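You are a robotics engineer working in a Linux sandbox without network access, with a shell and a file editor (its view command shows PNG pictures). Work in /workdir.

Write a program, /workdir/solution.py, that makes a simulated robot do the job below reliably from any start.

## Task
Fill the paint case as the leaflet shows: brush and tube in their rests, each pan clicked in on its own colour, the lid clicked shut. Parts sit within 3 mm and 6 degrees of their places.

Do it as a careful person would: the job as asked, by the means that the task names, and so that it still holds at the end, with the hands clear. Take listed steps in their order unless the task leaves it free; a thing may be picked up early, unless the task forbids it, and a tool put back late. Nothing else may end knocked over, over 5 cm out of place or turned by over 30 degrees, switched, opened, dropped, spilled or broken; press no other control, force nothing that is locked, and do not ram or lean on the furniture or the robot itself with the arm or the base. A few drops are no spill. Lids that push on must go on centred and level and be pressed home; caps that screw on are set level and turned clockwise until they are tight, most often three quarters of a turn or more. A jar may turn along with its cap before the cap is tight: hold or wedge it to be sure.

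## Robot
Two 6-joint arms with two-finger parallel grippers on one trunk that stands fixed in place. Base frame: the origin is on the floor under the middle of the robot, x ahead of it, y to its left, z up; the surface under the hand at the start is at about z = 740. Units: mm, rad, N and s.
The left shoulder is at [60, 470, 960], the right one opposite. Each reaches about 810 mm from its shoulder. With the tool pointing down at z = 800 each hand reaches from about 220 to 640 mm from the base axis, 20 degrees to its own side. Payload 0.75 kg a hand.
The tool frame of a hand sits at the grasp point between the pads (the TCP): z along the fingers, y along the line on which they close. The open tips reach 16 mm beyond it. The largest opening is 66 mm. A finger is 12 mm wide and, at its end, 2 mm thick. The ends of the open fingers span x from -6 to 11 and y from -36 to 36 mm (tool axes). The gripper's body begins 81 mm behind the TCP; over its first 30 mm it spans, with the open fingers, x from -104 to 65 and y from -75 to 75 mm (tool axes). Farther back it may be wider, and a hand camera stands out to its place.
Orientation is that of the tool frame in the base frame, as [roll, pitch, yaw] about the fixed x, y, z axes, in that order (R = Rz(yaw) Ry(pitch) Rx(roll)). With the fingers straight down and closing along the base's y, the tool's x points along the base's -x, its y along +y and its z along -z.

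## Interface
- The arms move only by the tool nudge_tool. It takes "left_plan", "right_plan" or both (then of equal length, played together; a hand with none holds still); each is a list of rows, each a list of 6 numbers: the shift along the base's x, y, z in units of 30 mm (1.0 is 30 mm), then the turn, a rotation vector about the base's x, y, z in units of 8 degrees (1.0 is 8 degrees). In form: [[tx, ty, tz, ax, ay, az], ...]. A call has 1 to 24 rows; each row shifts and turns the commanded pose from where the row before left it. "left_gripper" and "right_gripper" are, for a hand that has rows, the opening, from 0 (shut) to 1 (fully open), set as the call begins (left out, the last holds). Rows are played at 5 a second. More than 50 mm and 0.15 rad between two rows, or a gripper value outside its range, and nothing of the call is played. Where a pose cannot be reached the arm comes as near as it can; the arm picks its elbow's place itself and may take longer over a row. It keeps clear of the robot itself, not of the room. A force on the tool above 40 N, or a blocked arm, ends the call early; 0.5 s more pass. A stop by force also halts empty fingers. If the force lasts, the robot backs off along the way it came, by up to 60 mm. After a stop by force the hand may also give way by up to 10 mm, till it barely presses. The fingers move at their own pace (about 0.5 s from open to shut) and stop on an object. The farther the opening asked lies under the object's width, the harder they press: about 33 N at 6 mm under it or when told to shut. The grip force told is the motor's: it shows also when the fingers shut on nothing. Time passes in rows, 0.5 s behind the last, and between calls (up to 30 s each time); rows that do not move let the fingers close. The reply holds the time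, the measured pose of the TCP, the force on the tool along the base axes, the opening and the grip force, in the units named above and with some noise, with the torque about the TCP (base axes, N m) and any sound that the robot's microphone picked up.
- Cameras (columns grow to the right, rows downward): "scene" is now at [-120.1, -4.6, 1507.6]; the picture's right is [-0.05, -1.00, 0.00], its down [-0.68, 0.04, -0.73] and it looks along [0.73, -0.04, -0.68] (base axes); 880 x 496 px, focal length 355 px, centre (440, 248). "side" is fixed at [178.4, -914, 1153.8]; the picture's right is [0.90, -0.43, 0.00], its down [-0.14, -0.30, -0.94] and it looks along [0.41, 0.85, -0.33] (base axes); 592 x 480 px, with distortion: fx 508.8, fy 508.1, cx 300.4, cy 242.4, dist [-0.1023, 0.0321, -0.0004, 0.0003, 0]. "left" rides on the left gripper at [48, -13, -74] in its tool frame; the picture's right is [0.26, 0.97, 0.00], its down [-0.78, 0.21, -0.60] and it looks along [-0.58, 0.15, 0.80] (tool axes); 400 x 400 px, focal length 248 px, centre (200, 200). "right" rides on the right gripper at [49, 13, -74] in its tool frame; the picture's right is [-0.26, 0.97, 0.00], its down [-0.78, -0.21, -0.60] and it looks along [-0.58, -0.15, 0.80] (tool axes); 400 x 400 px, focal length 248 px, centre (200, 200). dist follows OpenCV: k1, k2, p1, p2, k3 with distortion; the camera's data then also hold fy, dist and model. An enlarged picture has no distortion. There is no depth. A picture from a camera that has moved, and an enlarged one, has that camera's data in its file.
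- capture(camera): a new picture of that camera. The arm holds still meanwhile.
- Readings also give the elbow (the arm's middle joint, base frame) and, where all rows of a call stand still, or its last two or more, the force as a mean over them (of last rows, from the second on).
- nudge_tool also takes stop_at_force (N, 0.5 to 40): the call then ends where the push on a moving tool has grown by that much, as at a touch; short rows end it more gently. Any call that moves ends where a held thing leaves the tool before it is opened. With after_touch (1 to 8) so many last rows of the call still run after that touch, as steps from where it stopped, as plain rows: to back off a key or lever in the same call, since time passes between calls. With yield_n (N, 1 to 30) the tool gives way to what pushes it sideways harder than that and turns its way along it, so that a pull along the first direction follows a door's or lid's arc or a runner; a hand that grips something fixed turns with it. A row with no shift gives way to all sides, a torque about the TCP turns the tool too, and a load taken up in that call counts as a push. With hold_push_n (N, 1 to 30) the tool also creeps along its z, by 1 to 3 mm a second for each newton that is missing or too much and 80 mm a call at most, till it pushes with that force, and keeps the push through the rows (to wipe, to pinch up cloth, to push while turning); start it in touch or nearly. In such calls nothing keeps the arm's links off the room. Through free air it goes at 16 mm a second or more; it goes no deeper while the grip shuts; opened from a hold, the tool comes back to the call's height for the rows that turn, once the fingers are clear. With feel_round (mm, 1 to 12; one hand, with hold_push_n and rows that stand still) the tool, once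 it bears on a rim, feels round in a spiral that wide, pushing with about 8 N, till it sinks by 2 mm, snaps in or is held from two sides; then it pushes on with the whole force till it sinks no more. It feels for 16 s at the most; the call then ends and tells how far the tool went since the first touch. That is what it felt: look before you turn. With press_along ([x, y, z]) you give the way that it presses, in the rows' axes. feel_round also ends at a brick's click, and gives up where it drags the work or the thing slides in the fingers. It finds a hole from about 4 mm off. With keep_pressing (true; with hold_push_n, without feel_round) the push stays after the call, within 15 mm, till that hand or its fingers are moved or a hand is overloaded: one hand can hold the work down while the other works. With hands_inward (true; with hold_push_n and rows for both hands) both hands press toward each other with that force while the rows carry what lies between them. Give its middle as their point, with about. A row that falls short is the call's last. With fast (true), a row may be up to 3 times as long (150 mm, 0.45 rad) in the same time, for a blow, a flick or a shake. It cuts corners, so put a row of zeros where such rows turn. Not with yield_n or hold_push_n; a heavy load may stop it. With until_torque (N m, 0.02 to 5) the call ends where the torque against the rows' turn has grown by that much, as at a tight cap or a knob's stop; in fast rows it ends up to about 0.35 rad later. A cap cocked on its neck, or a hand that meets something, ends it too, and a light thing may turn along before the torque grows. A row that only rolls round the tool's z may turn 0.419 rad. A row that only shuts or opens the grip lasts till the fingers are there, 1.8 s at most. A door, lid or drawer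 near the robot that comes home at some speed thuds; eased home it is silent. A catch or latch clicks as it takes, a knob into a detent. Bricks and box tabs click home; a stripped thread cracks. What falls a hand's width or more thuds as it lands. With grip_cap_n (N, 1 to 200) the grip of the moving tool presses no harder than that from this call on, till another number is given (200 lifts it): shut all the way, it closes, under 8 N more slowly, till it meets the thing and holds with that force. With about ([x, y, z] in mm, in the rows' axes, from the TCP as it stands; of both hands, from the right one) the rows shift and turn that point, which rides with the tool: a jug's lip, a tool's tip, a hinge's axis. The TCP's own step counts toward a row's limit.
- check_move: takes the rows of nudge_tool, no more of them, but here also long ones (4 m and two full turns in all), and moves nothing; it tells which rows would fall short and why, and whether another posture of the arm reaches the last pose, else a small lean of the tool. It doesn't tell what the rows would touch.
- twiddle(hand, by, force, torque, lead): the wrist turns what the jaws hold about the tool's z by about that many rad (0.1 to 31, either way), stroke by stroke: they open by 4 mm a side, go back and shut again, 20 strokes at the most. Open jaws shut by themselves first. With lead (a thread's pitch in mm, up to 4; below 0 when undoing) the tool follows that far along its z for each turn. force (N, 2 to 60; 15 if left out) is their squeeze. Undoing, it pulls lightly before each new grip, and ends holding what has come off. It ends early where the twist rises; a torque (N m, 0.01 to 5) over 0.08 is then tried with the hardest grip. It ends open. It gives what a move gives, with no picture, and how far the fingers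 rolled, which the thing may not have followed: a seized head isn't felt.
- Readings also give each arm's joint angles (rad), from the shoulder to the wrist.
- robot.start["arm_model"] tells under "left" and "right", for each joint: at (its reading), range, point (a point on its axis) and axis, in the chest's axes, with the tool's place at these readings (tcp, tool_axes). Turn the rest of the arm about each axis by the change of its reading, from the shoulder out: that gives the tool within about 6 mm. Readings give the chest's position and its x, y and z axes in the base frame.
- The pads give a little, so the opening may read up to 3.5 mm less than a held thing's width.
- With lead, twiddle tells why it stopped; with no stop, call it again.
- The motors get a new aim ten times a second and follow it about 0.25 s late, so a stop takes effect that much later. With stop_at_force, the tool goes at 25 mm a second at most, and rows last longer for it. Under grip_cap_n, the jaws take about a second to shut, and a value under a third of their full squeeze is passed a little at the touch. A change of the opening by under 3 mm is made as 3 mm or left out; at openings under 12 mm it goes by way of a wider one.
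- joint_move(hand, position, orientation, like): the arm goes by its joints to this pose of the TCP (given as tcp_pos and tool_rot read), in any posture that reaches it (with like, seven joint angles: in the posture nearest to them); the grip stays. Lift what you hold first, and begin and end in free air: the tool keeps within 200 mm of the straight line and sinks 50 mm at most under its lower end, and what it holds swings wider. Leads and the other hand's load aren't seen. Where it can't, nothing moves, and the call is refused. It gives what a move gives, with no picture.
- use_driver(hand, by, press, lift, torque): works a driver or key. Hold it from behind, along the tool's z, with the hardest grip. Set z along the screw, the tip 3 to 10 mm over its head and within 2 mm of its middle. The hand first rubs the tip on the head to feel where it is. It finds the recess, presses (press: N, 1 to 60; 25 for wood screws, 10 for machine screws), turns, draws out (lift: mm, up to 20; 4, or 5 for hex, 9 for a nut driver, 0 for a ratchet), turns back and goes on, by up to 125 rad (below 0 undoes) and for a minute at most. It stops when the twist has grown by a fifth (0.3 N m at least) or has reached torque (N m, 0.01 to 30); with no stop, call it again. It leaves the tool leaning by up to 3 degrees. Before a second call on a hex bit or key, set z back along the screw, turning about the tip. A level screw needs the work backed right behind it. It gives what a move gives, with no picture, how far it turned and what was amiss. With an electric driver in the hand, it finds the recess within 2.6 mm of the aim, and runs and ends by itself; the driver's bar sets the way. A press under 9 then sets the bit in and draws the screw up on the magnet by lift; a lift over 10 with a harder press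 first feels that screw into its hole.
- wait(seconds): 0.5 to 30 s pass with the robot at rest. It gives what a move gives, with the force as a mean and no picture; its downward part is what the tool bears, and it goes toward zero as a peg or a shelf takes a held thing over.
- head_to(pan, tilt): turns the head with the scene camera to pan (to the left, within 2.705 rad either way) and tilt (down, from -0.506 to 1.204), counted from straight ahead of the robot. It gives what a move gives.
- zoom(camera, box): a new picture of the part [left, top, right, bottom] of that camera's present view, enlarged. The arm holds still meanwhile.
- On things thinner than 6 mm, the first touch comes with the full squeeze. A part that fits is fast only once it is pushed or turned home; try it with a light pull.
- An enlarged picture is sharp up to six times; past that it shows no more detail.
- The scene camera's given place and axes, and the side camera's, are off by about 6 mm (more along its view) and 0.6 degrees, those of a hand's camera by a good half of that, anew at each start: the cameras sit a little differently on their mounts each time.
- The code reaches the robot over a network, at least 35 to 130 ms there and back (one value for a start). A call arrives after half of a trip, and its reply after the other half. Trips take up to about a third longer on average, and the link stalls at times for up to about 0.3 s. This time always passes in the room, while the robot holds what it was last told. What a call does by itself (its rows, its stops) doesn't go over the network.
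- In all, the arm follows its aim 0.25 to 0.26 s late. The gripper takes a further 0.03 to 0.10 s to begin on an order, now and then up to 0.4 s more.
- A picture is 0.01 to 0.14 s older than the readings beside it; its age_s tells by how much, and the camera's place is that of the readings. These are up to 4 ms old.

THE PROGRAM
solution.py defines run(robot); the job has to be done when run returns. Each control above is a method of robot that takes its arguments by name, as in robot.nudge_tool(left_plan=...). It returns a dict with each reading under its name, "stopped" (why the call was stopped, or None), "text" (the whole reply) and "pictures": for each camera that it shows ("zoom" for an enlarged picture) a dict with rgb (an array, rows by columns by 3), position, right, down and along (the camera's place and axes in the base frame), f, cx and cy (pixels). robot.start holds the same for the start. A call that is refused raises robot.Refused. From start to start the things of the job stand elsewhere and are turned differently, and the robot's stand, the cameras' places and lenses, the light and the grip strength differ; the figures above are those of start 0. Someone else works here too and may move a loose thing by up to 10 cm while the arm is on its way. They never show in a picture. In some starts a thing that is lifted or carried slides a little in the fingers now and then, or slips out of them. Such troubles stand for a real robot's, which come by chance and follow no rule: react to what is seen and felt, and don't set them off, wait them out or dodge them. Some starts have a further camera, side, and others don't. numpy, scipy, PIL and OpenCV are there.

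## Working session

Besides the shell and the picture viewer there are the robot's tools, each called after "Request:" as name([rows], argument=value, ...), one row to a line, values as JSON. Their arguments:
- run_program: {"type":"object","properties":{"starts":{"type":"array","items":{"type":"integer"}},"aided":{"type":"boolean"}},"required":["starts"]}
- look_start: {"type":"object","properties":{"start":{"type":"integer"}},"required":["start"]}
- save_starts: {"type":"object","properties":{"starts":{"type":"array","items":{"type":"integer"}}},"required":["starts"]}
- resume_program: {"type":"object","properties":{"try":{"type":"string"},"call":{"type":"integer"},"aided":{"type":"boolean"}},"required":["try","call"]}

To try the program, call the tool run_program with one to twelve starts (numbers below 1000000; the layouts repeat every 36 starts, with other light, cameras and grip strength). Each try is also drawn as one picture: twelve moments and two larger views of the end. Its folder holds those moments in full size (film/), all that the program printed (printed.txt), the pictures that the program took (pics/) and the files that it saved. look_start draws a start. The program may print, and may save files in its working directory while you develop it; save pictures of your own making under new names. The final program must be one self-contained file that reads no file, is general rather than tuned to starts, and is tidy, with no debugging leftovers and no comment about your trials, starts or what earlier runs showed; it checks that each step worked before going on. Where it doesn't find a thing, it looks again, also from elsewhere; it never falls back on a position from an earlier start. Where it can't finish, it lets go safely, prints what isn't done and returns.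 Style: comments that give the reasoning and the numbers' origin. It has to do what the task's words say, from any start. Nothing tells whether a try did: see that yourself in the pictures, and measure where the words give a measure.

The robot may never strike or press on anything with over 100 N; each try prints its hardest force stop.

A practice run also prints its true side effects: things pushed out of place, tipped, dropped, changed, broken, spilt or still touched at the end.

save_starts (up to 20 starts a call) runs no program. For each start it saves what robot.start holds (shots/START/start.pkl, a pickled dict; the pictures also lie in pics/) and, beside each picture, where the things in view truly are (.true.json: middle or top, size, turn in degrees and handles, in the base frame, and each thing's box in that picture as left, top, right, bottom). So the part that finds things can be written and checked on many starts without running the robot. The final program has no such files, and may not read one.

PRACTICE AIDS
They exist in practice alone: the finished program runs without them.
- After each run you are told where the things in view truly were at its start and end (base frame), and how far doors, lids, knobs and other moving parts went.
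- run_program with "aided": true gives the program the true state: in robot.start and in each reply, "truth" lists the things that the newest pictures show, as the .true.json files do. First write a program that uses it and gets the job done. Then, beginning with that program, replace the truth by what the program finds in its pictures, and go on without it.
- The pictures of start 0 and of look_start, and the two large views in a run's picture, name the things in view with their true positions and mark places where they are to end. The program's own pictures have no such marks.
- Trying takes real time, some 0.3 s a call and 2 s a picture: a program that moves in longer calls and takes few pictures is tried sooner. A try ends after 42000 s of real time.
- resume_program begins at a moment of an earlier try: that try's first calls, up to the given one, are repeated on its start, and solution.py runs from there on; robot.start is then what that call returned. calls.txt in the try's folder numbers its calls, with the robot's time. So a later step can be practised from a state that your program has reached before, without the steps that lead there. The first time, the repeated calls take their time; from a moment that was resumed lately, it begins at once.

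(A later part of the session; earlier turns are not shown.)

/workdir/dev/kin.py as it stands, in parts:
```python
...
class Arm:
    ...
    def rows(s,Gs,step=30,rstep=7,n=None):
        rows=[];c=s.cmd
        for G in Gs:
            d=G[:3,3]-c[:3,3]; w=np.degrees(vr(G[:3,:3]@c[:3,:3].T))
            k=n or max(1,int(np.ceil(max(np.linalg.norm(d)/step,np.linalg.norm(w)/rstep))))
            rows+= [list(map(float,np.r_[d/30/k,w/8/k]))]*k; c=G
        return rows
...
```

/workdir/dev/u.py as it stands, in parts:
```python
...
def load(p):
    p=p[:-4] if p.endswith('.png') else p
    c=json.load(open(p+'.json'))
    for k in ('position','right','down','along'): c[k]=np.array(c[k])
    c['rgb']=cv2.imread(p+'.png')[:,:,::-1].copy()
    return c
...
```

View /workdir/start0/pics/000_scene.png

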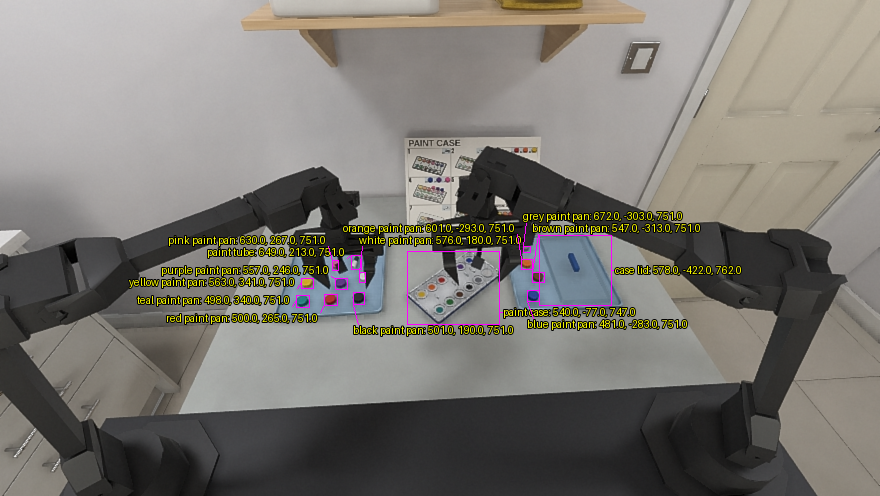

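```bash
cd /workdir; ls runs/008_start5/pics runs/006_start0/pics; python mont.py pics/m.png 2 496 runs/008_start5/pics/007_scene.png runs/008_start5/pics/009_zoom.png runs/008_start5/pics/010_zoom.png runs/008_start5/pics/011_zoom.png; cat mont.py
```

```text
runs/006_start0/pics:
000_left.json
000_left.png
000_right.json
000_right.png
000_scene.json
000_scene.png
000_side.json
000_side.png
004_zoom.json
004_zoom.png
006_zoom.json
006_zoom.png
010_right.json
010_right.png
012_right.json
012_right.png
014_right.json
014_right.png
015_zoom.json
015_zoom.png
018_right.json
018_right.png
020_right.json
020_right.png
022_right.json
022_right.png
025_right.json
025_right.png
027_right.json
027_right.png
029_right.json
029_right.png
032_right.json
032_right.png
034_right.json
034_right.png
038_right.json
038_right.png

runs/008_start5/pics:
000_left.json
000_left.png
000_right.json
000_right.png
000_scene.json
000_scene.png
000_side.json
000_side.png
004_left.json
004_left.png
005_right.json
005_right.png
007_scene.json
007_scene.png
008_zoom.json
008_zoom.png
009_zoom.json
009_zoom.png
010_zoom.json
010_zoom.png
011_zoom.json
011_zoom.png
013_left.json
013_left.png
016_left.json
016_left.png
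018_left.json
018_left.png
020_left.json
020_left.png
023_left.json
023_left.png
025_left.json
025_left.png
029_left.json
029_left.png
032_left.json
032_left.png
034_left.json
034_left.png
038_left.json
038_left.png
040_left.json
040_left.png
043_left.json
043_left.png
047_right.json
047_right.png
049_right.json
049_right.png
051_right.json
051_right.png
054_right.json
054_right.png
056_right.json
056_right.png
059_right.json
059_right.png
063_right.json
063_right.png
065_right.json
065_right.png
068_right.json
068_right.png
072_right.json
072_right.png
074_right.json
074_right.png
077_right.json
077_right.png
import sys,cv2,numpy as np
# usage: mont.py out cols height files...
out,cols,h=sys.argv[1],int(sys.argv[2]),int(sys.argv[3])
ims=[]
for f in sys.argv[4:]:
    im=cv2.imread(f); s=h/im.shape[0]
    im=cv2.resize(im,(int(im.shape[1]*s),h),interpolation=cv2.INTER_AREA if s<1 else cv2.INTER_CUBIC)
    cv2.putText(im,f.split('/')[-1][:-4],(3,14),0,0.45,(0,0,255),1)
    ims.append(im)
rows=[np.hstack(ims[i:i+cols]) for i in range(0,len(ims),cols)]
w=max(r.shape[1] for r in rows)
cv2.imwrite(out,np.vstack([np.pad(r,((0,0),(0,w-r.shape[1]),(0,0))) for r in rows]))
```

View /workdir/pics/m.png

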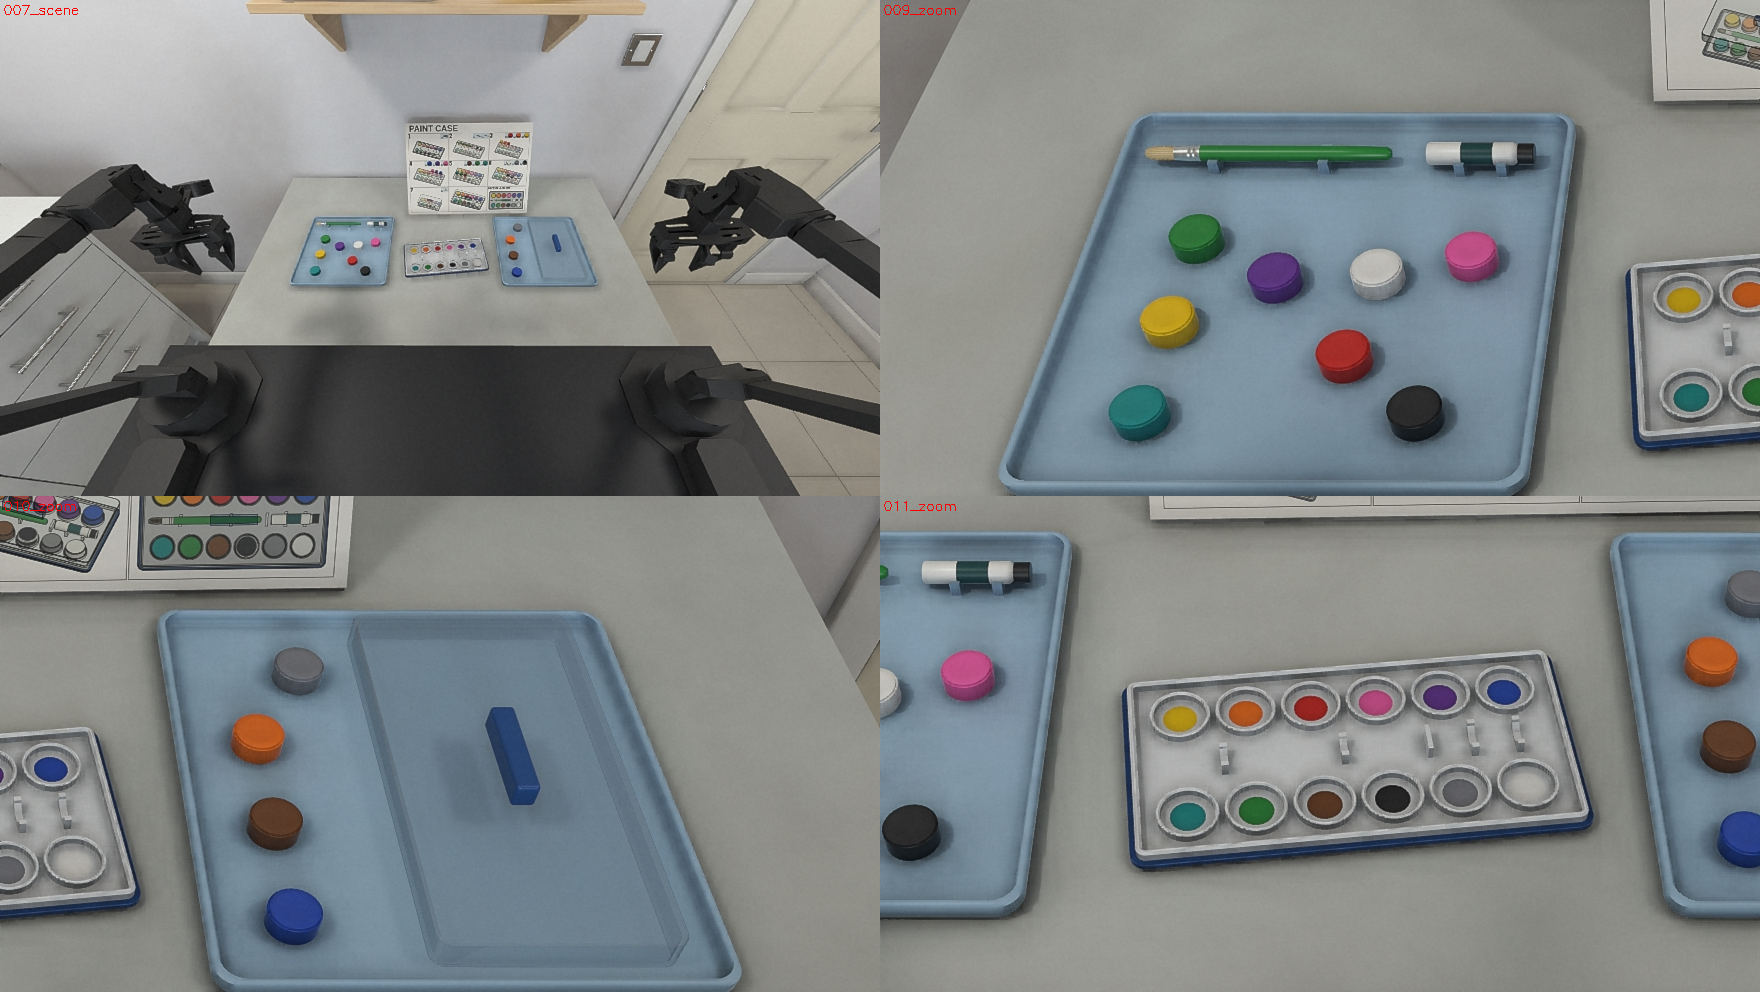

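```bash
cd /workdir; python mont.py pics/m2.png 4 400 runs/006_start0/pics/0{14,18,20,22,25,27,29,32}_right.png; python - <<'E'
import pickle
d=pickle.load(open('/workdir/shots/5/start.pkl','rb'))
print(d.keys()); print(d['text']); print(d['arm_model']['left'])
print({k:v for k,v in d['pictures']['scene'].items() if k!='rgb'})
E
```

```text
dict_keys(['stopped', 'text', 'time_s', 'left_tcp_pos', 'left_tool_rot', 'left_ft_force', 'left_wrist_torque', 'left_width', 'left_grip_force', 'left_joint angles', 'left_elbow', 'right_tcp_pos', 'right_tool_rot', 'right_ft_force', 'right_wrist_torque', 'right_width', 'right_grip_force', 'right_joint angles', 'right_elbow', 'chest position', 'chest axes', 'head pan, tilt', 'pictures', 'arm_model'])
time_s: 0.0
left_tcp_pos: [372.0, 188.5, 1010.0]
left_tool_rot: [3.133, -0.012, 3.14]
left_ft_force: [0.4, 0.0, 0.0]
left_wrist_torque: [0.01, -0.02, 0.0]
left_width: 65.9
left_grip_force: 0.1
left_joint angles: [0.733, 0.225, 0.0, 1.443, 0.002, 1.489, 0.73]
left_elbow: [153.0, 386.1, 1239.0]
right_tcp_pos: [336.4, -102.3, 984.2]
right_tool_rot: [-3.13, -0.012, -3.137]
right_ft_force: [0.0, -0.1, 0.0]
right_wrist_torque: [0.03, -0.01, 0.02]
right_width: 65.9
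right_grip_force: 0.1
right_joint angles: [0.925, 0.375, 0.0, 1.307, 0.003, 1.478, 0.92]
right_elbow: [160.1, -338.0, 1217.0]
chest position: [0.0, 0.1, 960.1]
chest axes: [[1.0, 0.0004, 0.0], [-0.0004, 1.0, 0.0], [0.0, 0.0, 1.0]]
head pan, tilt: [-0.049, 0.888]
{'at': [0.73391, 0.22497, 0.0, 1.44391, 0.00175, 1.48859, 0.73025], 'range': [[-3.05433, 3.05433], [-1.81514, 1.22173], [0.0, 0.0], [0.03491, 3.10669], [-3.05433, 3.05433], [-1.8326, 2.19911], [-3.05433, 3.05433]], 'point': [[60.0, 470.0, -48.0], [60.0, 470.0, 0.0], [60.0, 470.0, 0.0], [152.8, 386.3, 279.2], [300.6, 253.0, 259.6], [374.5, 186.3, 249.8], [373.1, 187.3, 145.0]], 'axis': [[0.0, 0.0, -1.0], [0.6698, 0.7426, 0.0], [0.0, 0.0, 0.0], [0.6698, 0.7426, 0.0], [-0.739, 0.6665, 0.098], [0.6696, 0.7427, -0.0017], [0.013, -0.0095, 0.9999]], 'slides': [False, False, False, False, False, False, False], 'tcp': [372.0, 188.2, 50.0], 'tool_axes': [[-0.9999, 0.0026, 0.0122], [0.0027, 1.0, 0.0094], [-0.0122, 0.0095, -0.9999]]}
{'position': array([-125.6,   -4.1, 1494.2]), 'right': array([-0.0487, -0.9988,  0.    ]), 'down': array([-0.7753,  0.0378, -0.6305]), 'along': array([ 0.6298, -0.0307, -0.7762]), 'f': 318.8, 'cx': 440.0, 'cy': 248.0, 'age_s': 0.033}
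```

View /workdir/pics/m2.png

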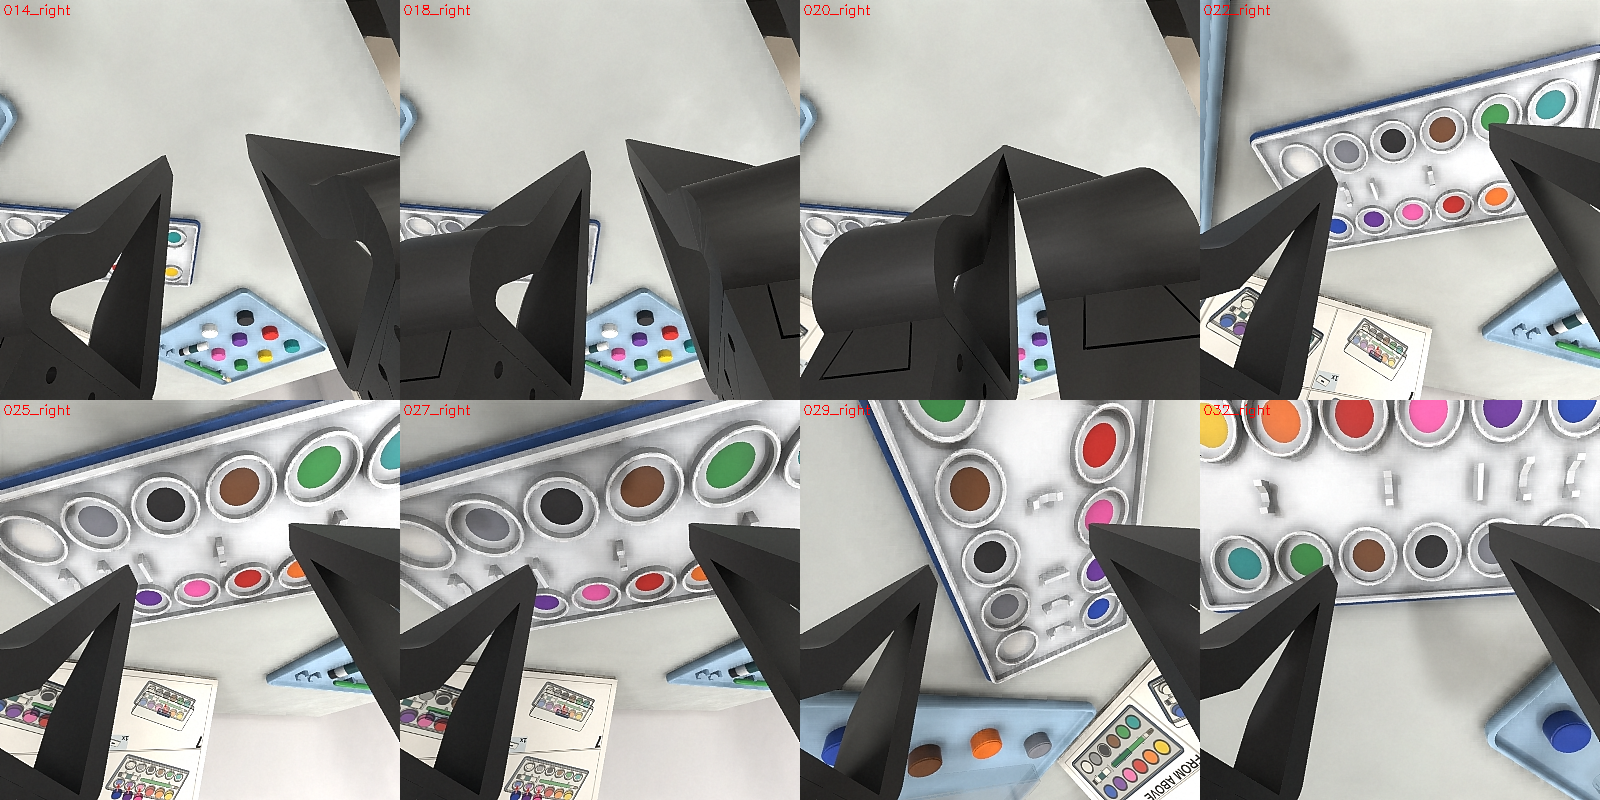

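```bash
cd /workdir; cat > dev/k2.py <<'E'
import numpy as np, cv2
from scipy.spatial.transform import Rotation
np.set_printoptions(suppress=True,linewidth=220,precision=2)
def turn(v): return cv2.Rodrigues(np.asarray(v,float))[0]
def vr(R): return Rotation.from_matrix(R).as_rotvec()
def pose(R=np.eye(3),p=(0,0,0)):
    M=np.eye(4); M[:3,:3]=R; M[:3,3]=p; return M
def rz(a): c,s=np.cos(a),np.sin(a); return np.array([[c,-s,0],[s,c,0],[0,0,1.]])
def ry(a): c,s=np.cos(a),np.sin(a); return np.array([[c,0,s],[0,1.,0],[-s,0,c]])
class K:
    def __init__(s,start,h):
        m=start['arm_model'][h]; P=np.array(m['point']); s.h=h
        s.S=P[1]+start['chest position']; u=P[3]-P[1]
        s.L=np.linalg.norm([u,P[5]-P[3],m['tcp']-P[5]],axis=1); s.b=np.arccos(u[2]/s.L[0])-m['at'][1]
    def fk(s,q):
        A=rz(-q[0]); B=A@ry(q[1]+q[2]); R=B@rz(-q[3])@ry(q[4])@rz(-q[5])
        return pose(R,s.S+s.L@[(A@ry(q[1]+s.b))[:,2],B[:,2],R[:,2]])
    def ik(s,G):
        w=G[:3,3]-s.L[2]*G[:3,2]-s.S; d=np.linalg.norm(w); a,b,_=s.L; e=np.arccos(w[2]/d)
        up=e-np.arccos(np.clip((a*a+d*d-b*b)/(2*a*d),-1,1)); fo=e+np.arccos(np.clip((b*b+d*d-a*a)/(2*b*d),-1,1))
        q1=-np.arctan2(w[1],w[0]); W=(rz(-q1)@ry(fo)).T@G[:3,:3]
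        return np.array([q1,up-s.b,fo-up+s.b,-np.arctan2(W[1,2],W[0,2]),np.arccos(W[2,2]),-np.arctan2(W[2,1],-W[2,0])])
    def jac(s,q):
        M=s.fk(q); J=[]
        for d in np.eye(6)*1e-6:
            N=s.fk(q+d); J.append(np.r_[N[:3,3]-M[:3,3],vr(N[:3,:3]@M[:3,:3].T)]/1e-6)
        return np.array(J).T
    def rd(s,o): return pose(Rotation.from_euler('xyz',o[s.h+'_tool_rot']).as_matrix(),o[s.h+'_tcp_pos'])
def toolR(az,t,sp=0): return rz(np.radians(az))@ry(np.pi-np.radians(t))@rz(np.radians(sp))
E
cat > solution.py <<'E'
import sys; sys.path.insert(0,'/workdir/dev')
from k2 import *
import pickle
def run(robot):
    log=[]; rng=np.random.default_rng(0)
    def go(k,q,n=None,still=0,tag=''):
        q0=k.ik(k.cmd); n=n or int(np.ceil(abs(q-q0).max()/.05)); rows=[]
        for t in np.arange(1,n+1)/n:
            G=k.fk(q0+t*(q-q0)); rows.append(np.r_[(G[:3,3]-k.cmd[:3,3])/30,np.degrees(vr(G[:3,:3]@k.cmd[:3,:3].T))/8].tolist()); k.cmd=G
        rows+=[[0.]*6]*still
        for i in range(0,len(rows),24): o=robot.nudge_tool(**{k.h+'_plan':rows[i:i+24]})
        if o['stopped']: print(o['stopped'])
        log.append((tag,q.copy(),{a:b for a,b in o.items() if a!='pictures'})); return o
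    L,R=K(robot.start,'left'),K(robot.start,'right')
    for k in L,R: k.cmd=k.rd(robot.start); print(k.L,k.b,k.ik(k.cmd).round(4),robot.start[k.h+'_joint angles'])
    go(R,R.ik(pose(toolR(0,0),[250,-450,1020]))); log.clear()
    for G in (pose(toolR(-60,18),[330,0,830]),pose(toolR(-25,18),[560,240,830])):
        q=L.ik(G); go(L,q,tag='big'); go(L,q,1,tag='still'); go(L,q,1,5,tag='still')
        st=np.array([1.5,8,5,12,3,10])*1e-3
        for sg,n in((1,6),(-1,9),(1,7)):
            for i in range(n): q=q+sg*st*[1,-1,1,1,1,1]; go(L,q,1,2,tag='step')
        for i in range(6): q=q+st*[1,-1,1,1,1,1]*.15; go(L,q,1,2,tag='fine')
        go(L,q,1,20,tag='still')
    print(o.keys() if 0 else robot.capture(camera='left').keys())
    pickle.dump((log,{a:b for a,b in robot.start.items() if a!='pictures'}),open('log.pkl','wb'))
E
```

```text
(no output)
```

Request:
run_program(starts=[0,5,7], aided=true)

```text
start 0: the program ran to its end; ended at 93 s after 66 calls; force stops 0; side effects: none; picture: runs/009_start0/film.png
truly, at the start (base frame, mm): paint case middle [540.0, -77.0, 747.0], turned -50.0 degrees; short brush middle [699.0, 314.0, 754.0], turned -89.0 degrees; paint tube middle [649.0, 213.0, 751.0], turned -12.0 degrees; teal paint pan middle [498.0, 340.0, 751.0], turned 91.0 degrees; red paint pan middle [500.0, 265.0, 751.0], turned 91.0 degrees; black paint pan middle [501.0, 190.0, 751.0], turned 91.0 degrees; yellow paint pan middle [563.0, 341.0, 751.0], turned 91.0 degrees; purple paint pan middle [557.0, 246.0, 751.0], turned -151.0 degrees; white paint pan middle [576.0, 180.0, 751.0], turned -102.0 degrees; green paint pan middle [628.0, 342.0, 751.0], turned 91.0 degrees; pink paint pan middle [630.0, 267.0, 751.0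], turned 91.0 degrees; blue paint pan middle [481.0, -283.0, 751.0], turned 89.0 degrees; brown paint pan middle [547.0, -313.0, 751.0], turned -108.0 degrees; orange paint pan middle [601.0, -293.0, 751.0], turned 56.0 degrees; grey paint pan middle [672.0, -303.0, 751.0], turned 175.0 degrees; case lid middle [578.0, -422.0, 762.0], turned -1.0 degrees
truly, at the end (base frame, mm): paint case middle [540.0, -77.0, 747.0], turned -50.0 degrees; short brush middle [699.0, 314.0, 754.0], turned -89.0 degrees; paint tube middle [649.0, 213.0, 751.0], turned -12.0 degrees; teal paint pan middle [498.0, 340.0, 751.0], turned 91.0 degrees; red paint pan middle [500.0, 265.0, 751.0], turned 91.0 degrees; black paint pan middle [501.0, 190.0, 751.0], turned 91.0 degrees; yellow paint pan middle [563.0, 341.0, 751.0], turned 91.0 degrees; purple paint pan middle [557.0, 246.0, 751.0], turned -151.0 degrees; white paint pan middle [576.0, 180.0, 751.0], turned -102.0 degrees; green paint pan middle [628.0, 342.0, 751.0], turned 91.0 degrees; pink paint pan middle [630.0, 267.0, 751.0], turned 91.0 degrees; blue paint pan middle [481.0, -283.0, 751.0], turned 89.0 degrees; brown paint pan middle [547.0, -313.0, 751.0], turned -108.0 degrees; orange paint pan middle [601.0, -293.0, 751.0], turned 56.0 degrees; grey paint pan middle [672.0, -303.0, 751.0], turned 175.0 degrees; case lid middle [578.0, -422.0, 762.0], turned -1.0 degrees
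[305.82 299.99 199.73] 0.19595311377681018 [0.89 0.21 1.41 0.   1.53 0.89] [0.894, 0.215, 0.0, 1.41, 0.003, 1.536, 0.888]
[305.85 300.07 199.83] 0.19574152845268733 [-1.06  0.31  1.11 -0.    1.74 -1.06] [1.061, 0.309, 0.0, 1.105, 0.002, 1.744, 1.056]
dict_keys(['stopped', 'text', 'taken', 'truth', 'pictures'])

start 5: the program ran to its end; ended at 92 s after 66 calls; force stops 0; side effects: none; picture: runs/009_start5/film.png
truly, at the start (base frame, mm): paint case middle [511.0, -14.0, 747.0], turned -84.0 degrees; short brush middle [650.0, 346.0, 754.0], turned -90.0 degrees; paint tube middle [650.0, 215.0, 754.0], turned -90.0 degrees; teal paint pan middle [450.0, 375.0, 751.0], turned 90.0 degrees; red paint pan middle [490.0, 271.0, 751.0], turned 19.0 degrees; black paint pan middle [450.0, 225.0, 751.0], turned 90.0 degrees; yellow paint pan middle [515.0, 375.0, 751.0], turned 90.0 degrees; purple paint pan middle [549.0, 322.0, 751.0], turned 15.0 degrees; white paint pan middle [552.0, 263.0, 751.0], turned -88.0 degrees; green paint pan middle [580.0, 375.0, 751.0], turned 90.0 degrees; pink paint pan middle [566.0, 210.0, 751.0], turned -167.0 degrees; blue paint pan middle [446.0, -228.0, 751.0], turned 90.0 degrees; brown paint pan middle [512.0, -228.0, 751.0], turned 90.0 degrees; orange paint pan middle [578.0, -228.0, 751.0], turned 90.0 degrees; grey paint pan middle [635.0, -261.0, 751.0], turned 83.0 degrees; case lid middle [545.0, -365.0, 762.0], turned 0.0 degrees
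truly, at the end (base frame, mm): paint case middle [511.0, -14.0, 747.0], turned -84.0 degrees; short brush middle [650.0, 346.0, 754.0], turned -90.0 degrees; paint tube middle [650.0, 215.0, 754.0], turned -90.0 degrees; teal paint pan middle [450.0, 375.0, 751.0], turned 90.0 degrees; red paint pan middle [490.0, 271.0, 751.0], turned 19.0 degrees; black paint pan middle [450.0, 225.0, 751.0], turned 90.0 degrees; yellow paint pan middle [515.0, 375.0, 751.0], turned 90.0 degrees; purple paint pan middle [549.0, 322.0, 751.0], turned 15.0 degrees; white paint pan middle [552.0, 263.0, 751.0], turned -88.0 degrees; green paint pan middle [580.0, 375.0, 751.0], turned 90.0 degrees; pink paint pan middle [566.0, 210.0, 751.0], turned -167.0 degrees; blue paint pan middle [446.0, -228.0, 751.0], turned 90.0 degrees; brown paint pan middle [512.0, -228.0, 751.0], turned 90.0 degrees; orange paint pan middle [578.0, -228.0, 751.0], turned 90.0 degrees; grey paint pan middle [635.0, -261.0, 751.0], turned 83.0 degrees; case lid middle [545.0, -365.0, 762.0], turned 0.0 degrees
[305.89 300.03 199.82] 0.19588687877244748 [0.73 0.22 1.45 0.   1.49 0.73] [0.733, 0.225, 0.0, 1.443, 0.002, 1.489, 0.73]
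[305.86 299.97 199.73] 0.19588574007319243 [-0.93  0.37  1.31 -0.    1.47 -0.92] [0.925, 0.375, 0.0, 1.307, 0.003, 1.478, 0.92]
dict_keys(['stopped', 'text', 'taken', 'truth', 'pictures'])

start 7: the program ran to its end; ended at 92 s after 66 calls; force stops 0; side effects: none; picture: runs/009_start7/film.png
truly, at the start (base frame, mm): paint case middle [475.0, 60.0, 747.0], turned -173.0 degrees; short brush middle [638.0, 401.0, 754.0], turned -87.0 degrees; paint tube middle [454.0, 254.0, 751.0], turned 46.0 degrees; teal paint pan middle [437.0, 421.0, 751.0], turned 93.0 degrees; red paint pan middle [471.0, 376.0, 751.0], turned -75.0 degrees; black paint pan middle [570.0, 272.0, 751.0], turned 25.0 degrees; yellow paint pan middle [502.0, 424.0, 751.0], turned 93.0 degrees; purple paint pan middle [523.0, 359.0, 751.0], turned -155.0 degrees; white paint pan middle [516.0, 298.0, 751.0], turned -165.0 degrees; green paint pan middle [567.0, 427.0, 751.0], turned 93.0 degrees; pink paint pan middle [600.0, 341.0, 751.0], turned 93.0 degrees; blue paint pan middle [447.0, -156.0, 751.0], turned 84.0 degrees; brown paint pan middle [513.0, -162.0, 751.0], turned 84.0 degrees; orange paint pan middle [567.0, -199.0, 751.0], turned -171.0 degrees; grey paint pan middle [644.0, -175.0, 751.0], turned 84.0 degrees; case lid middle [532.0, -302.0, 762.0], turned -6.0 degrees
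truly, at the end (base frame, mm): paint case middle [475.0, 60.0, 747.0], turned -173.0 degrees; short brush middle [638.0, 401.0, 754.0], turned -87.0 degrees; paint tube middle [454.0, 254.0, 751.0], turned 46.0 degrees; teal paint pan middle [437.0, 421.0, 751.0], turned 93.0 degrees; red paint pan middle [471.0, 376.0, 751.0], turned -75.0 degrees; black paint pan middle [570.0, 272.0, 751.0], turned 25.0 degrees; yellow paint pan middle [502.0, 424.0, 751.0], turned 93.0 degrees; purple paint pan middle [523.0, 359.0, 751.0], turned -155.0 degrees; white paint pan middle [516.0, 298.0, 751.0], turned -165.0 degrees; green paint pan middle [567.0, 427.0, 751.0], turned 93.0 degrees; pink paint pan middle [600.0, 341.0, 751.0], turned 93.0 degrees; blue paint pan middle [447.0, -156.0, 751.0], turned 84.0 degrees; brown paint pan middle [513.0, -162.0, 751.0], turned 84.0 degrees; orange paint pan middle [567.0, -199.0, 751.0], turned -171.0 degrees; grey paint pan middle [644.0, -175.0, 751.0], turned 84.0 degrees; case lid middle [532.0, -302.0, 762.0], turned -6.0 degrees
[305.82 299.97 199.82] 0.1960739119571896 [ 0.46 -0.02  1.64  0.    1.53  0.46] [0.459, -0.016, 0.0, 1.637, 0.0, 1.534, 0.457]
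[305.89 299.95 199.72] 0.195934422329198 [-1.1   0.56  1.12  0.    1.48 -1.1 ] [1.107, 0.564, 0.0, 1.117, -0.002, 1.477, 1.101]
dict_keys(['stopped', 'text', 'taken', 'truth', 'pictures'])
```

```bash
cd /workdir; cat > dev/t9.py <<'E'
from k2 import *
import pickle,sys
for s in (0,5,7):
    log,st=pickle.load(open(f'/workdir/runs/009_start{s}/log.pkl','rb')); k=K(st,'left')
    X=[];Y=[];Q=[]
    for i,(tag,qc,o) in enumerate(log):
        q=k.ik(k.rd(o)); J=k.jac(q); tau=(J[:3].T@o['left_ft_force'])/1000+J[3:].T@o['left_wrist_torque']
        X.append(qc-q);Y.append(tau)
        if s==0 or (s==5 and i<32): print(tag.ljust(5),'lag',((qc-q)*1000).round(1),'tau',tau.round(2),'F',o['left_ft_force'],o['left_width'])
    X=np.array(X);Y=np.array(Y)
    for sl in(slice(0,32),slice(32,64)):
        print(s,'kp',[np.polyfit(X[sl,j],Y[sl,j],1).round(2) for j in range(6)],'\n play',np.ptp(X[sl],axis=0)*500)
print(o['text'])
E
cd dev; python t9.py
```

```text
big   lag [  8.2   7.8  -1.1 -21.9 -10.9  19.6] tau [-0.13 -1.11 -1.   -0.06 -0.25 -0.02] F [1.0, -1.2, 2.0] 66.1
still lag [  7.6   6.9  -2.5 -22.2  -4.8  20.3] tau [ 0.47 -0.98 -0.92  0.08 -0.25 -0.02] F [0.0, -1.7, 1.7] 66.1
still lag [  7.7   7.7  -5.7 -23.7  -4.3  21.6] tau [ 0.49 -1.03 -0.87  0.15 -0.19  0.02] F [-0.2, -1.5, 1.9] 66.1
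step  lag [  7.7  -0.3  -4.5 -25.4   1.8  23.2] tau [ 0.18 -0.17 -0.76  0.02 -0.5  -0.02] F [0.9, -2.2, -0.4] 66.1
step  lag [  9.1  -8.6  -3.3 -20.2   0.1  30.4] tau [-0.16  0.21 -0.75 -0.09 -0.65 -0.04] F [1.8, -2.5, -1.4] 66.1
step  lag [  6.3 -15.2  -4.3 -15.3   1.7  21.3] tau [-0.26  0.55 -1.05 -0.07 -0.94  0.  ] F [2.8, -4.1, -2.5] 66.1
step  lag [  7.9 -18.6  -4.7 -17.5  -0.1  19.5] tau [ 0.17  1.12 -0.21  0.   -0.54 -0.03] F [1.2, -2.8, -3.1] 66.1
step  lag [  9.2 -19.   -4.  -22.1   1.1  26.2] tau [-0.52 -0.27 -1.86 -0.12 -1.19 -0.03] F [3.9, -5.0, -1.1] 66.1
step  lag [  6.5 -17.7  -4.5 -19.3   2.1  24.4] tau [-0.17 -0.04 -1.71 -0.1  -1.16 -0.08] F [3.3, -5.2, -1.5] 66.1
step  lag [  5.2  -9.2  -9.9 -27.   -0.7  18.2] tau [ 0.55  0.01 -1.03  0.21 -0.57  0.04] F [1.0, -4.1, -0.7] 66.1
step  lag [  5.1  -1.5 -13.4 -29.2  -5.9  22.4] tau [ 0.19  0.35  0.75  0.04  0.35 -0.01] F [-1.3, 1.7, -0.3] 66.1
step  lag [  3.9   7.2 -20.3 -25.5  -2.2  22.6] tau [-0.02  0.18  1.08  0.06  0.74  0.06] F [-1.7, 3.0, 0.7] 66.1
step  lag [  4.2  10.7 -19.7 -25.2  -4.4  22.5] tau [ 0.11 -0.18  1.29  0.05  0.91  0.05] F [-2.8, 4.4, 1.6] 66.1
step  lag [  3.4  11.9 -22.7 -27.5   0.9  22.5] tau [0.07 0.36 1.53 0.05 0.98 0.05] F [-2.5, 4.0, 0.7] 66.1
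step  lag [  2.   10.2 -19.7 -20.6  -2.8  15.7] tau [-0.33  0.57  1.71 -0.02  0.97  0.07] F [-2.1, 4.7, 0.2] 66.1
step  lag [  4.3  11.7 -19.4 -29.4   0.4  27.9] tau [ 0.01  0.53  1.8  -0.03  0.96 -0.01] F [-2.9, 5.0, 0.2] 66.1
step  lag [  4.8   8.1 -13.7 -30.5  -5.5  26.1] tau [-0.25 -0.19  1.11 -0.    0.7   0.04] F [-2.1, 4.4, 1.3] 66.1
step  lag [  2.8   9.5 -15.2 -27.   -7.6  23.2] tau [0.12 0.4  1.56 0.1  0.99 0.05] F [-2.7, 4.0, 0.7] 66.1
step  lag [  5.2   0.7  -8.9 -28.3  -3.7  29.6] tau [-0.47  0.38  0.77 -0.18  0.35 -0.05] F [-0.3, 2.4, -0.3] 66.1
step  lag [  7.3  -6.8  -4.9 -26.6  -0.7  30.7] tau [-0.3   0.15 -0.39 -0.11 -0.37 -0.02] F [1.3, -1.1, -0.9] 66.1
step  lag [  8.4 -14.1  -0.5 -22.1  -0.8  29.7] tau [-0.25 -0.59 -1.5  -0.1  -0.91 -0.02] F [2.5, -3.4, -0.2] 66.1
step  lag [  9.  -20.5  -3.4 -23.    0.8  28.3] tau [ 0.23  0.21 -1.39 -0.01 -0.99 -0.05] F [2.5, -5.1, -1.9] 66.1
step  lag [  7.3 -20.2  -1.  -17.2   0.7  20.7] tau [ 0.14  0.39 -1.49  0.05 -1.16 -0.01] F [2.9, -5.6, -2.5] 66.1
step  lag [  9.1 -18.4  -5.1 -23.6  -1.4  31.9] tau [-0.07  0.54 -1.46 -0.04 -1.09 -0.01] F [3.4, -5.8, -2.6] 66.1
step  lag [  7.5 -21.   -3.2 -24.   -0.9  22. ] tau [-0.11  0.73 -1.1  -0.04 -0.98 -0.02] F [2.9, -4.8, -2.9] 66.1
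fine  lag [  7.6 -21.4  -3.  -22.2  -0.6  23.4] tau [-0.03  0.71 -0.91 -0.04 -0.91 -0.02] F [2.3, -4.1, -2.8] 66.1
fine  lag [  7.8 -21.8  -2.  -22.8  -1.2  25.6] tau [ 0.35  0.03 -1.68  0.09 -1.11 -0.01] F [2.5, -5.9, -1.6] 66.1
fine  lag [  8.1 -18.   -7.3 -21.2  -1.7  27.3] tau [-0.28  1.   -0.39 -0.07 -0.52  0.02] F [2.2, -3.0, -2.7] 66.1
fine  lag [  8.8 -18.4  -7.5 -21.8  -0.5  22.3] tau [ 0.02  0.45 -1.08  0.   -0.85 -0.02] F [2.4, -4.4, -2.1] 66.1
fine  lag [  9.  -19.2  -6.6 -19.9  -0.5  23.7] tau [ 0.27  0.19 -1.23  0.08 -0.91 -0.01] F [1.9, -4.5, -1.7] 66.1
fine  lag [  7.6 -20.3  -6.  -15.1   0.2  19.6] tau [ 0.06  0.94 -0.81 -0.01 -0.79 -0.03] F [2.4, -4.5, -3.0] 66.1
still lag [  8.  -17.4  -7.6 -19.   -1.2  24.6] tau [ 0.19  0.19 -1.03  0.03 -0.73 -0.03] F [1.8, -3.9, -1.4] 66.1
big   lag [  8.   10.1 -24.6 -24.8   4.   22.4] tau [-0.15 -0.16  1.18 -0.08  0.89 -0.05] F [-4.1, 2.3, 1.6] 66.1
still lag [  8.    9.4 -23.6 -25.7   3.7  24.9] tau [ 0.48 -0.    0.65  0.07  0.52 -0.03] F [-2.4, 0.2, 0.8] 66.1
still lag [  7.9   8.5 -21.6 -25.6   2.6  24.7] tau [-0.23  0.09  1.11 -0.08  0.76  0.  ] F [-3.4, 2.0, 0.9] 66.1
step  lag [  7.9   0.3 -16.2 -19.2   3.5  28.8] tau [ 0.24  0.36  0.95 -0.03  0.49 -0.06] F [-2.8, 0.9, -0.1] 66.1
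step  lag [  8.7  -7.5 -11.1 -21.2   4.6  28.2] tau [ 0.17  0.02 -0.67  0.01 -0.47 -0.01] F [2.2, -1.4, -0.7] 66.1
step  lag [  9.  -15.2  -6.5 -23.    3.6  26.9] tau [-0.06  0.26 -1.08 -0.05 -0.84 -0.04] F [4.2, -1.8, -1.7] 66.1
step  lag [  6.  -20.7  -6.6 -17.4   3.6  18.8] tau [ 0.03  0.37 -0.94  0.07 -0.84  0.03] F [3.7, -1.9, -2.0] 66.1
step  lag [  6.6 -22.1  -2.8 -16.4   3.   26.1] tau [ 0.09 -0.   -1.66  0.   -1.2  -0.03] F [5.4, -2.8, -1.7] 66.1
step  lag [  6.6 -19.6  -6.3 -15.2   5.   22.2] tau [ 0.41  0.07 -1.53  0.09 -1.11 -0.04] F [4.9, -3.2, -1.7] 66.1
step  lag [  5.1 -11.1 -11.8 -27.3   1.4  18.9] tau [-0.    0.35 -1.18  0.09 -0.82  0.03] F [4.9, -2.4, -1.7] 66.1
step  lag [  3.8  -2.3 -17.6 -29.7   0.8  20.7] tau [0.13 0.93 1.2  0.1  0.52 0.07] F [-2.4, 0.8, -1.2] 66.1
step  lag [  2.9   5.2 -19.5 -26.   -3.3  20.1] tau [0.2  0.23 1.24 0.12 0.83 0.08] F [-3.8, 1.3, 0.7] 66.1
step  lag [  4.1   9.7 -20.3 -27.8   1.8  25.7] tau [-0.5   0.21  1.55 -0.11  0.9   0.03] F [-4.7, 3.2, 0.7] 66.1
step  lag [  2.3  10.  -20.3 -23.8  -2.   19.9] tau [0.1  0.11 1.28 0.04 0.92 0.02] F [-4.1, 1.7, 1.1] 66.1
step  lag [  4.7   9.5 -19.1 -30.4  -4.9  23.1] tau [ 0.32 -0.38  0.84  0.11  0.73  0.02] F [-3.8, 1.1, 1.8] 66.1
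step  lag [  4.3   9.  -16.5 -30.   -7.   25.2] tau [0.17 0.6  1.93 0.09 1.1  0.05] F [-5.7, 2.2, 0.3] 66.1
step  lag [  2.8   9.6 -18.6 -25.3  -5.   18.3] tau [ 0.11  0.33  1.12  0.03  0.75 -0.01] F [-3.1, 1.2, 0.5] 66.1
step  lag [  5.4   6.1 -14.2 -31.5  -9.2  30.9] tau [0.66 0.87 2.04 0.22 1.17 0.01] F [-5.8, 1.3, 0.0] 66.1
step  lag [  6.5  -1.7 -10.1 -18.9   0.2  21.9] tau [ 0.03  0.02 -0.27 -0.02 -0.14 -0.03] F [1.1, -0.5, -0.2] 66.1
step  lag [  6.8  -8.8  -6.  -22.1  -0.5  21.9] tau [ 0.05  0.05 -0.14  0.01 -0.17  0.  ] F [0.4, -0.3, -0.4] 66.1
step  lag [  7.7 -17.4  -3.7 -26.   -2.5  26.7] tau [-0.46  0.01 -1.5  -0.07 -0.98  0.02] F [5.7, -1.7, -1.4] 66.1
step  lag [  8.1 -22.7   0.2 -22.   -1.9  24.1] tau [ 0.34  0.16 -1.53  0.06 -1.13 -0.03] F [5.3, -3.1, -2.0] 66.1
step  lag [  8.1 -22.3  -1.7 -22.5  -0.   28.4] tau [ 0.12 -0.24 -1.83  0.04 -1.22  0.01] F [5.6, -2.9, -1.3] 66.1
step  lag [  8.  -22.7   0.6 -20.5  -3.1  25.6] tau [ 0.2  -0.1  -1.92  0.   -1.32 -0.08] F [6.2, -3.2, -1.7] 66.1
step  lag [  6.4 -23.3  -0.2 -16.7  -0.4  20.4] tau [ 0.09 -0.18 -1.79  0.02 -1.23 -0.04] F [5.6, -2.8, -1.4] 66.1
fine  lag [  6.7 -23.7  -0.6 -14.9   0.4  21.9] tau [-0.53  0.65 -1.17 -0.13 -1.05 -0.01] F [5.6, -1.6, -2.8] 66.1
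fine  lag [  3.9 -22.3  -0.8 -11.   -0.5  17. ] tau [-0.52  0.24 -1.3  -0.14 -1.05 -0.02] F [5.1, -1.4, -2.0] 66.1
fine  lag [  4.5 -21.2  -4.8 -23.3  -0.8  20.3] tau [ 0.1   0.06 -2.    0.05 -1.28 -0.02] F [7.1, -3.6, -1.8] 66.1
fine  lag [  4.6 -21.8  -4.4 -21.4  -0.6  21.7] tau [ 0.09  0.51 -1.25  0.05 -0.92 -0.  ] F [5.4, -2.8, -2.2] 66.1
fine  lag [  5.6 -21.8  -3.4 -22.3  -1.6  24.7] tau [ 0.4   0.02 -1.56  0.11 -1.06  0.  ] F [5.0, -3.3, -1.5] 66.1
fine  lag [  5.7 -20.9  -4.7 -20.8   1.3  20.7] tau [-0.18  0.19 -1.48 -0.03 -1.06 -0.03] F [5.6, -2.3, -1.8] 66.1
still lag [  5.8 -17.9  -7.3 -20.8   0.9  20.8] tau [-0.36  0.28 -0.81 -0.06 -0.59  0.02] F [3.7, -1.1, -1.3] 66.1
0 kp [array([ 6.94, -0.04]), array([-17.27,   0.05]), array([-160.39,   -1.69]), array([-2.79, -0.07]), array([-127.84,   -0.54]), array([-3.34,  0.08])] 
 play [ 3.61 16.82 11.12  7.69  6.53  8.11]
0 kp [array([4.82, 0.02]), array([2.05, 0.2 ]), array([-148.8 ,   -1.84]), array([-7.71, -0.16]), array([-78.03,  -0.29]), array([-2.16,  0.05])] 
 play [ 3.35 16.88 12.57 10.26  7.11  6.97]
big   lag [  6.8   6.4   1.5 -22.1  -6.3  23.2] tau [ 0.24 -1.02 -0.81  0.13 -0.21  0.05] F [0.0, -1.0, 1.8] 65.9
still lag [  6.1   5.8   1.6 -18.8  -5.6  20.2] tau [-0.22 -0.92 -0.5  -0.02 -0.01  0.03] F [0.3, 0.2, 1.9] 65.9
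still lag [  5.9   6.4   0.1 -18.7  -6.8  19.9] tau [-0.35 -0.55 -0.5  -0.01 -0.16  0.03] F [0.9, -0.3, 0.9] 65.9
step  lag [  8.1  -1.3  -5.4 -17.6   0.5  26.3] tau [ 0.04 -0.56 -0.41 -0.07 -0.15 -0.05] F [0.1, -0.2, 0.9] 65.9
step  lag [  7.4  -9.6  -5.7 -18.6   1.9  19. ] tau [-0.54  0.12 -1.2  -0.17 -0.8  -0.03] F [3.3, -3.7, -1.3] 65.9
step  lag [  7.4 -17.3  -2.5 -16.3  -1.   23.9] tau [ 0.1   0.41 -0.85 -0.03 -0.73 -0.04] F [1.8, -3.5, -1.9] 65.9
step  lag [  7.5 -20.   -4.4 -17.4   1.1  19.1] tau [-0.27  0.77 -0.57 -0.07 -0.68 -0.02] F [2.2, -2.9, -2.6] 65.9
step  lag [  5.5 -20.6  -0.3 -15.   -2.9  18.1] tau [-0.67  0.6  -1.05 -0.19 -0.92 -0.03] F [3.6, -3.9, -2.5] 65.9
step  lag [  6.5 -19.3  -4.2 -15.8   0.5  19.7] tau [-0.02  0.66 -1.21 -0.01 -1.04 -0.02] F [2.8, -5.1, -2.8] 65.9
step  lag [  5.8 -11.4  -9.4 -18.7  -2.2  12.5] tau [ 0.17  0.39 -0.39  0.1  -0.33  0.05] F [0.8, -2.3, -1.2] 65.9
step  lag [  3.7  -2.9 -14.1 -18.    1.   16.1] tau [-0.09 -0.16  0.24 -0.02  0.24 -0.  ] F [-0.4, 1.1, 0.7] 65.9
step  lag [  3.    4.9 -16.6 -20.8  -1.3  12.6] tau [-0.29  0.35  1.06 -0.01  0.64  0.07] F [-1.1, 2.9, 0.2] 65.9
step  lag [  3.5   7.2 -19.6 -25.9   3.3  17.9] tau [ 0.11 -0.11  1.    0.07  0.75  0.05] F [-2.1, 3.2, 1.3] 65.9
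step  lag [  4.3   7.4 -17.1 -24.    2.8  18.9] tau [0.14 0.29 1.62 0.1  0.92 0.07] F [-3.1, 4.7, 0.6] 65.9
step  lag [  3.3   7.9 -15.8 -22.1  -2.4  20. ] tau [-0.41  0.05  1.28 -0.03  0.89  0.07] F [-1.7, 4.3, 1.2] 65.9
step  lag [  2.4   7.9 -17.4 -20.7   2.3  19.7] tau [0.25 0.12 1.39 0.1  0.8  0.03] F [-3.0, 4.2, 0.8] 65.9
step  lag [  5.6   6.6 -13.6 -27.2  -1.9  29.2] tau [ 0.42 -0.2   0.43  0.07  0.43 -0.01] F [-1.6, 1.2, 1.1] 65.9
step  lag [  4.1   9.2 -18.5 -19.7  -1.7  17.9] tau [-0.27  0.09  1.25 -0.05  0.85  0.01] F [-1.8, 4.0, 1.1] 65.9
step  lag [  5.2   0.2  -9.9 -19.7  -4.   24.2] tau [ 0.1  -0.08  0.32  0.02  0.19 -0.01] F [-0.9, 1.2, 0.4] 65.9
step  lag [  7.5  -7.4  -6.5 -19.9  -3.3  27.8] tau [-0.03  0.28 -0.05 -0.04 -0.19 -0.03] F [0.4, -0.5, -0.9] 65.9
step  lag [  8.1 -15.3  -1.9 -21.8   0.9  22.5] tau [ 0.    0.59 -1.06 -0.05 -0.93 -0.04] F [2.6, -4.4, -2.6] 65.9
step  lag [  7.8 -19.4  -6.7 -16.3   4.9  25.1] tau [ 0.38  0.53 -1.28 -0.02 -0.98 -0.1 ] F [2.5, -5.5, -2.5] 65.9
step  lag [  7.3 -21.5  -1.8 -17.7  -0.2  21.9] tau [-0.07  0.61 -0.74 -0.06 -0.75 -0.05] F [2.1, -3.3, -2.4] 65.9
step  lag [  7.9 -23.9   1.6 -19.2  -4.6  25.4] tau [ 0.04  0.95 -0.44 -0.04 -0.64 -0.04] F [1.7, -3.1, -2.9] 65.9
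step  lag [  9.9 -18.4  -3.8 -20.   -1.5  27.1] tau [-0.04  0.41 -1.03 -0.06 -0.75 -0.05] F [2.5, -4.2, -1.8] 65.9
fine  lag [ 10.  -19.1  -3.2 -18.1  -1.4  28.3] tau [ 0.44  0.67 -0.6   0.09 -0.51 -0.01] F [1.2, -3.8, -2.0] 65.9
fine  lag [  9.4 -19.8  -3.  -15.9  -0.8  28.8] tau [ 0.32  0.33 -1.17  0.08 -0.79 -0.02] F [2.1, -4.9, -1.7] 65.9
fine  lag [  6.8 -18.9  -4.7 -15.4  -1.   17. ] tau [-0.51  0.11 -1.4  -0.14 -0.9  -0.04] F [3.6, -4.4, -1.4] 65.9
fine  lag [  6.7 -18.9  -6.3 -13.    2.6  16.9] tau [ 0.35  0.53 -0.84  0.03 -0.68 -0.05] F [1.6, -4.1, -2.0] 65.9
fine  lag [  6.6 -18.7  -6.2 -11.    2.3  18. ] tau [-0.34  0.47 -1.29 -0.09 -0.99 -0.02] F [3.4, -4.8, -2.3] 65.9
fine  lag [  6.7 -19.4  -5.6  -9.1   2.4  19.2] tau [-0.12 -0.07 -1.35 -0.05 -0.85 -0.02] F [2.6, -4.2, -1.0] 65.9
still lag [  6.1 -16.5  -7.5 -20.1   0.1  21.8] tau [-0.23  0.41 -0.9  -0.11 -0.76 -0.04] F [2.4, -3.4, -1.9] 65.9
5 kp [array([33.07, -0.25]), array([-27.51,  -0.04]), array([-119.02,   -1.19]), array([-9.12, -0.19]), array([-23.73,  -0.3 ]), array([-4.15,  0.08])] 
 play [ 3.79 16.51 10.61  9.06  5.86  8.35]
5 kp [array([-58.69,   0.21]), array([-4.14,  0.24]), array([-149.07,   -1.37]), array([-8.92, -0.2 ]), array([-97.83,  -0.16]), array([-3.79,  0.06])] 
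 play [ 3.37 16.91 11.15  8.49  6.2  10.04]
7 kp [array([11.68,  0.  ]), array([-17.48,   0.17]), array([-156.62,   -2.33]), array([-2.18, -0.02]), array([-108.21,    0.48]), array([-0.81,  0.01])] 
 play [ 4.64 15.93  8.15 10.3   8.49  8.3 ]
7 kp [array([-14.94,  -0.03]), array([-17.18,   0.16]), array([-151.25,   -2.24]), array([-0.67, -0.03]), array([-192.06,    1.61]), array([-5.18,  0.07])] 
 play [ 4.05 16.25  8.71  6.49  5.18  9.24]
time_s: 91.8
left_tcp_pos: [545.8, 234.6, 829.1]
left_tool_rot: [-3.07, 0.29, 2.794]
left_ft_force: [2.2, -0.6, -2.4]
left_mean force: [2.85, -1.09, -1.98]
left_wrist_torque: [-0.05, -0.05, 0.04]
left_width: 65.9
left_grip_force: 0.0
left_joint angles: [0.435, 0.618, 0.0, 1.477, 0.066, 0.756, 0.033]
left_elbow: [262.0, 376.1, 1170.2]
right_tcp_pos: [249.6, -448.2, 1027.3]
right_tool_rot: [3.126, 0.002, -3.14]
right_ft_force: [0.1, -0.8, -0.2]
right_mean force: [0.21, 0.14, -0.02]
right_wrist_torque: [0.0, 0.02, -0.01]
right_width: 65.9
right_grip_force: 0.2
right_joint angles: [0.098, -0.56, 0.0, 2.194, 0.014, 1.506, 0.094]
right_elbow: [-47.9, -481.1, 1246.1]
left joints allow a turn about the tool's z of: [2.967, -2.967]
chest position: [0.0, 0.1, 960.0]
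chest axes: [[1.0, 0.0, 0.0], [0.0, 1.0, 0.0], [0.0, 0.0, 1.0]]
head pan, tilt: [0.297, 0.998]
```

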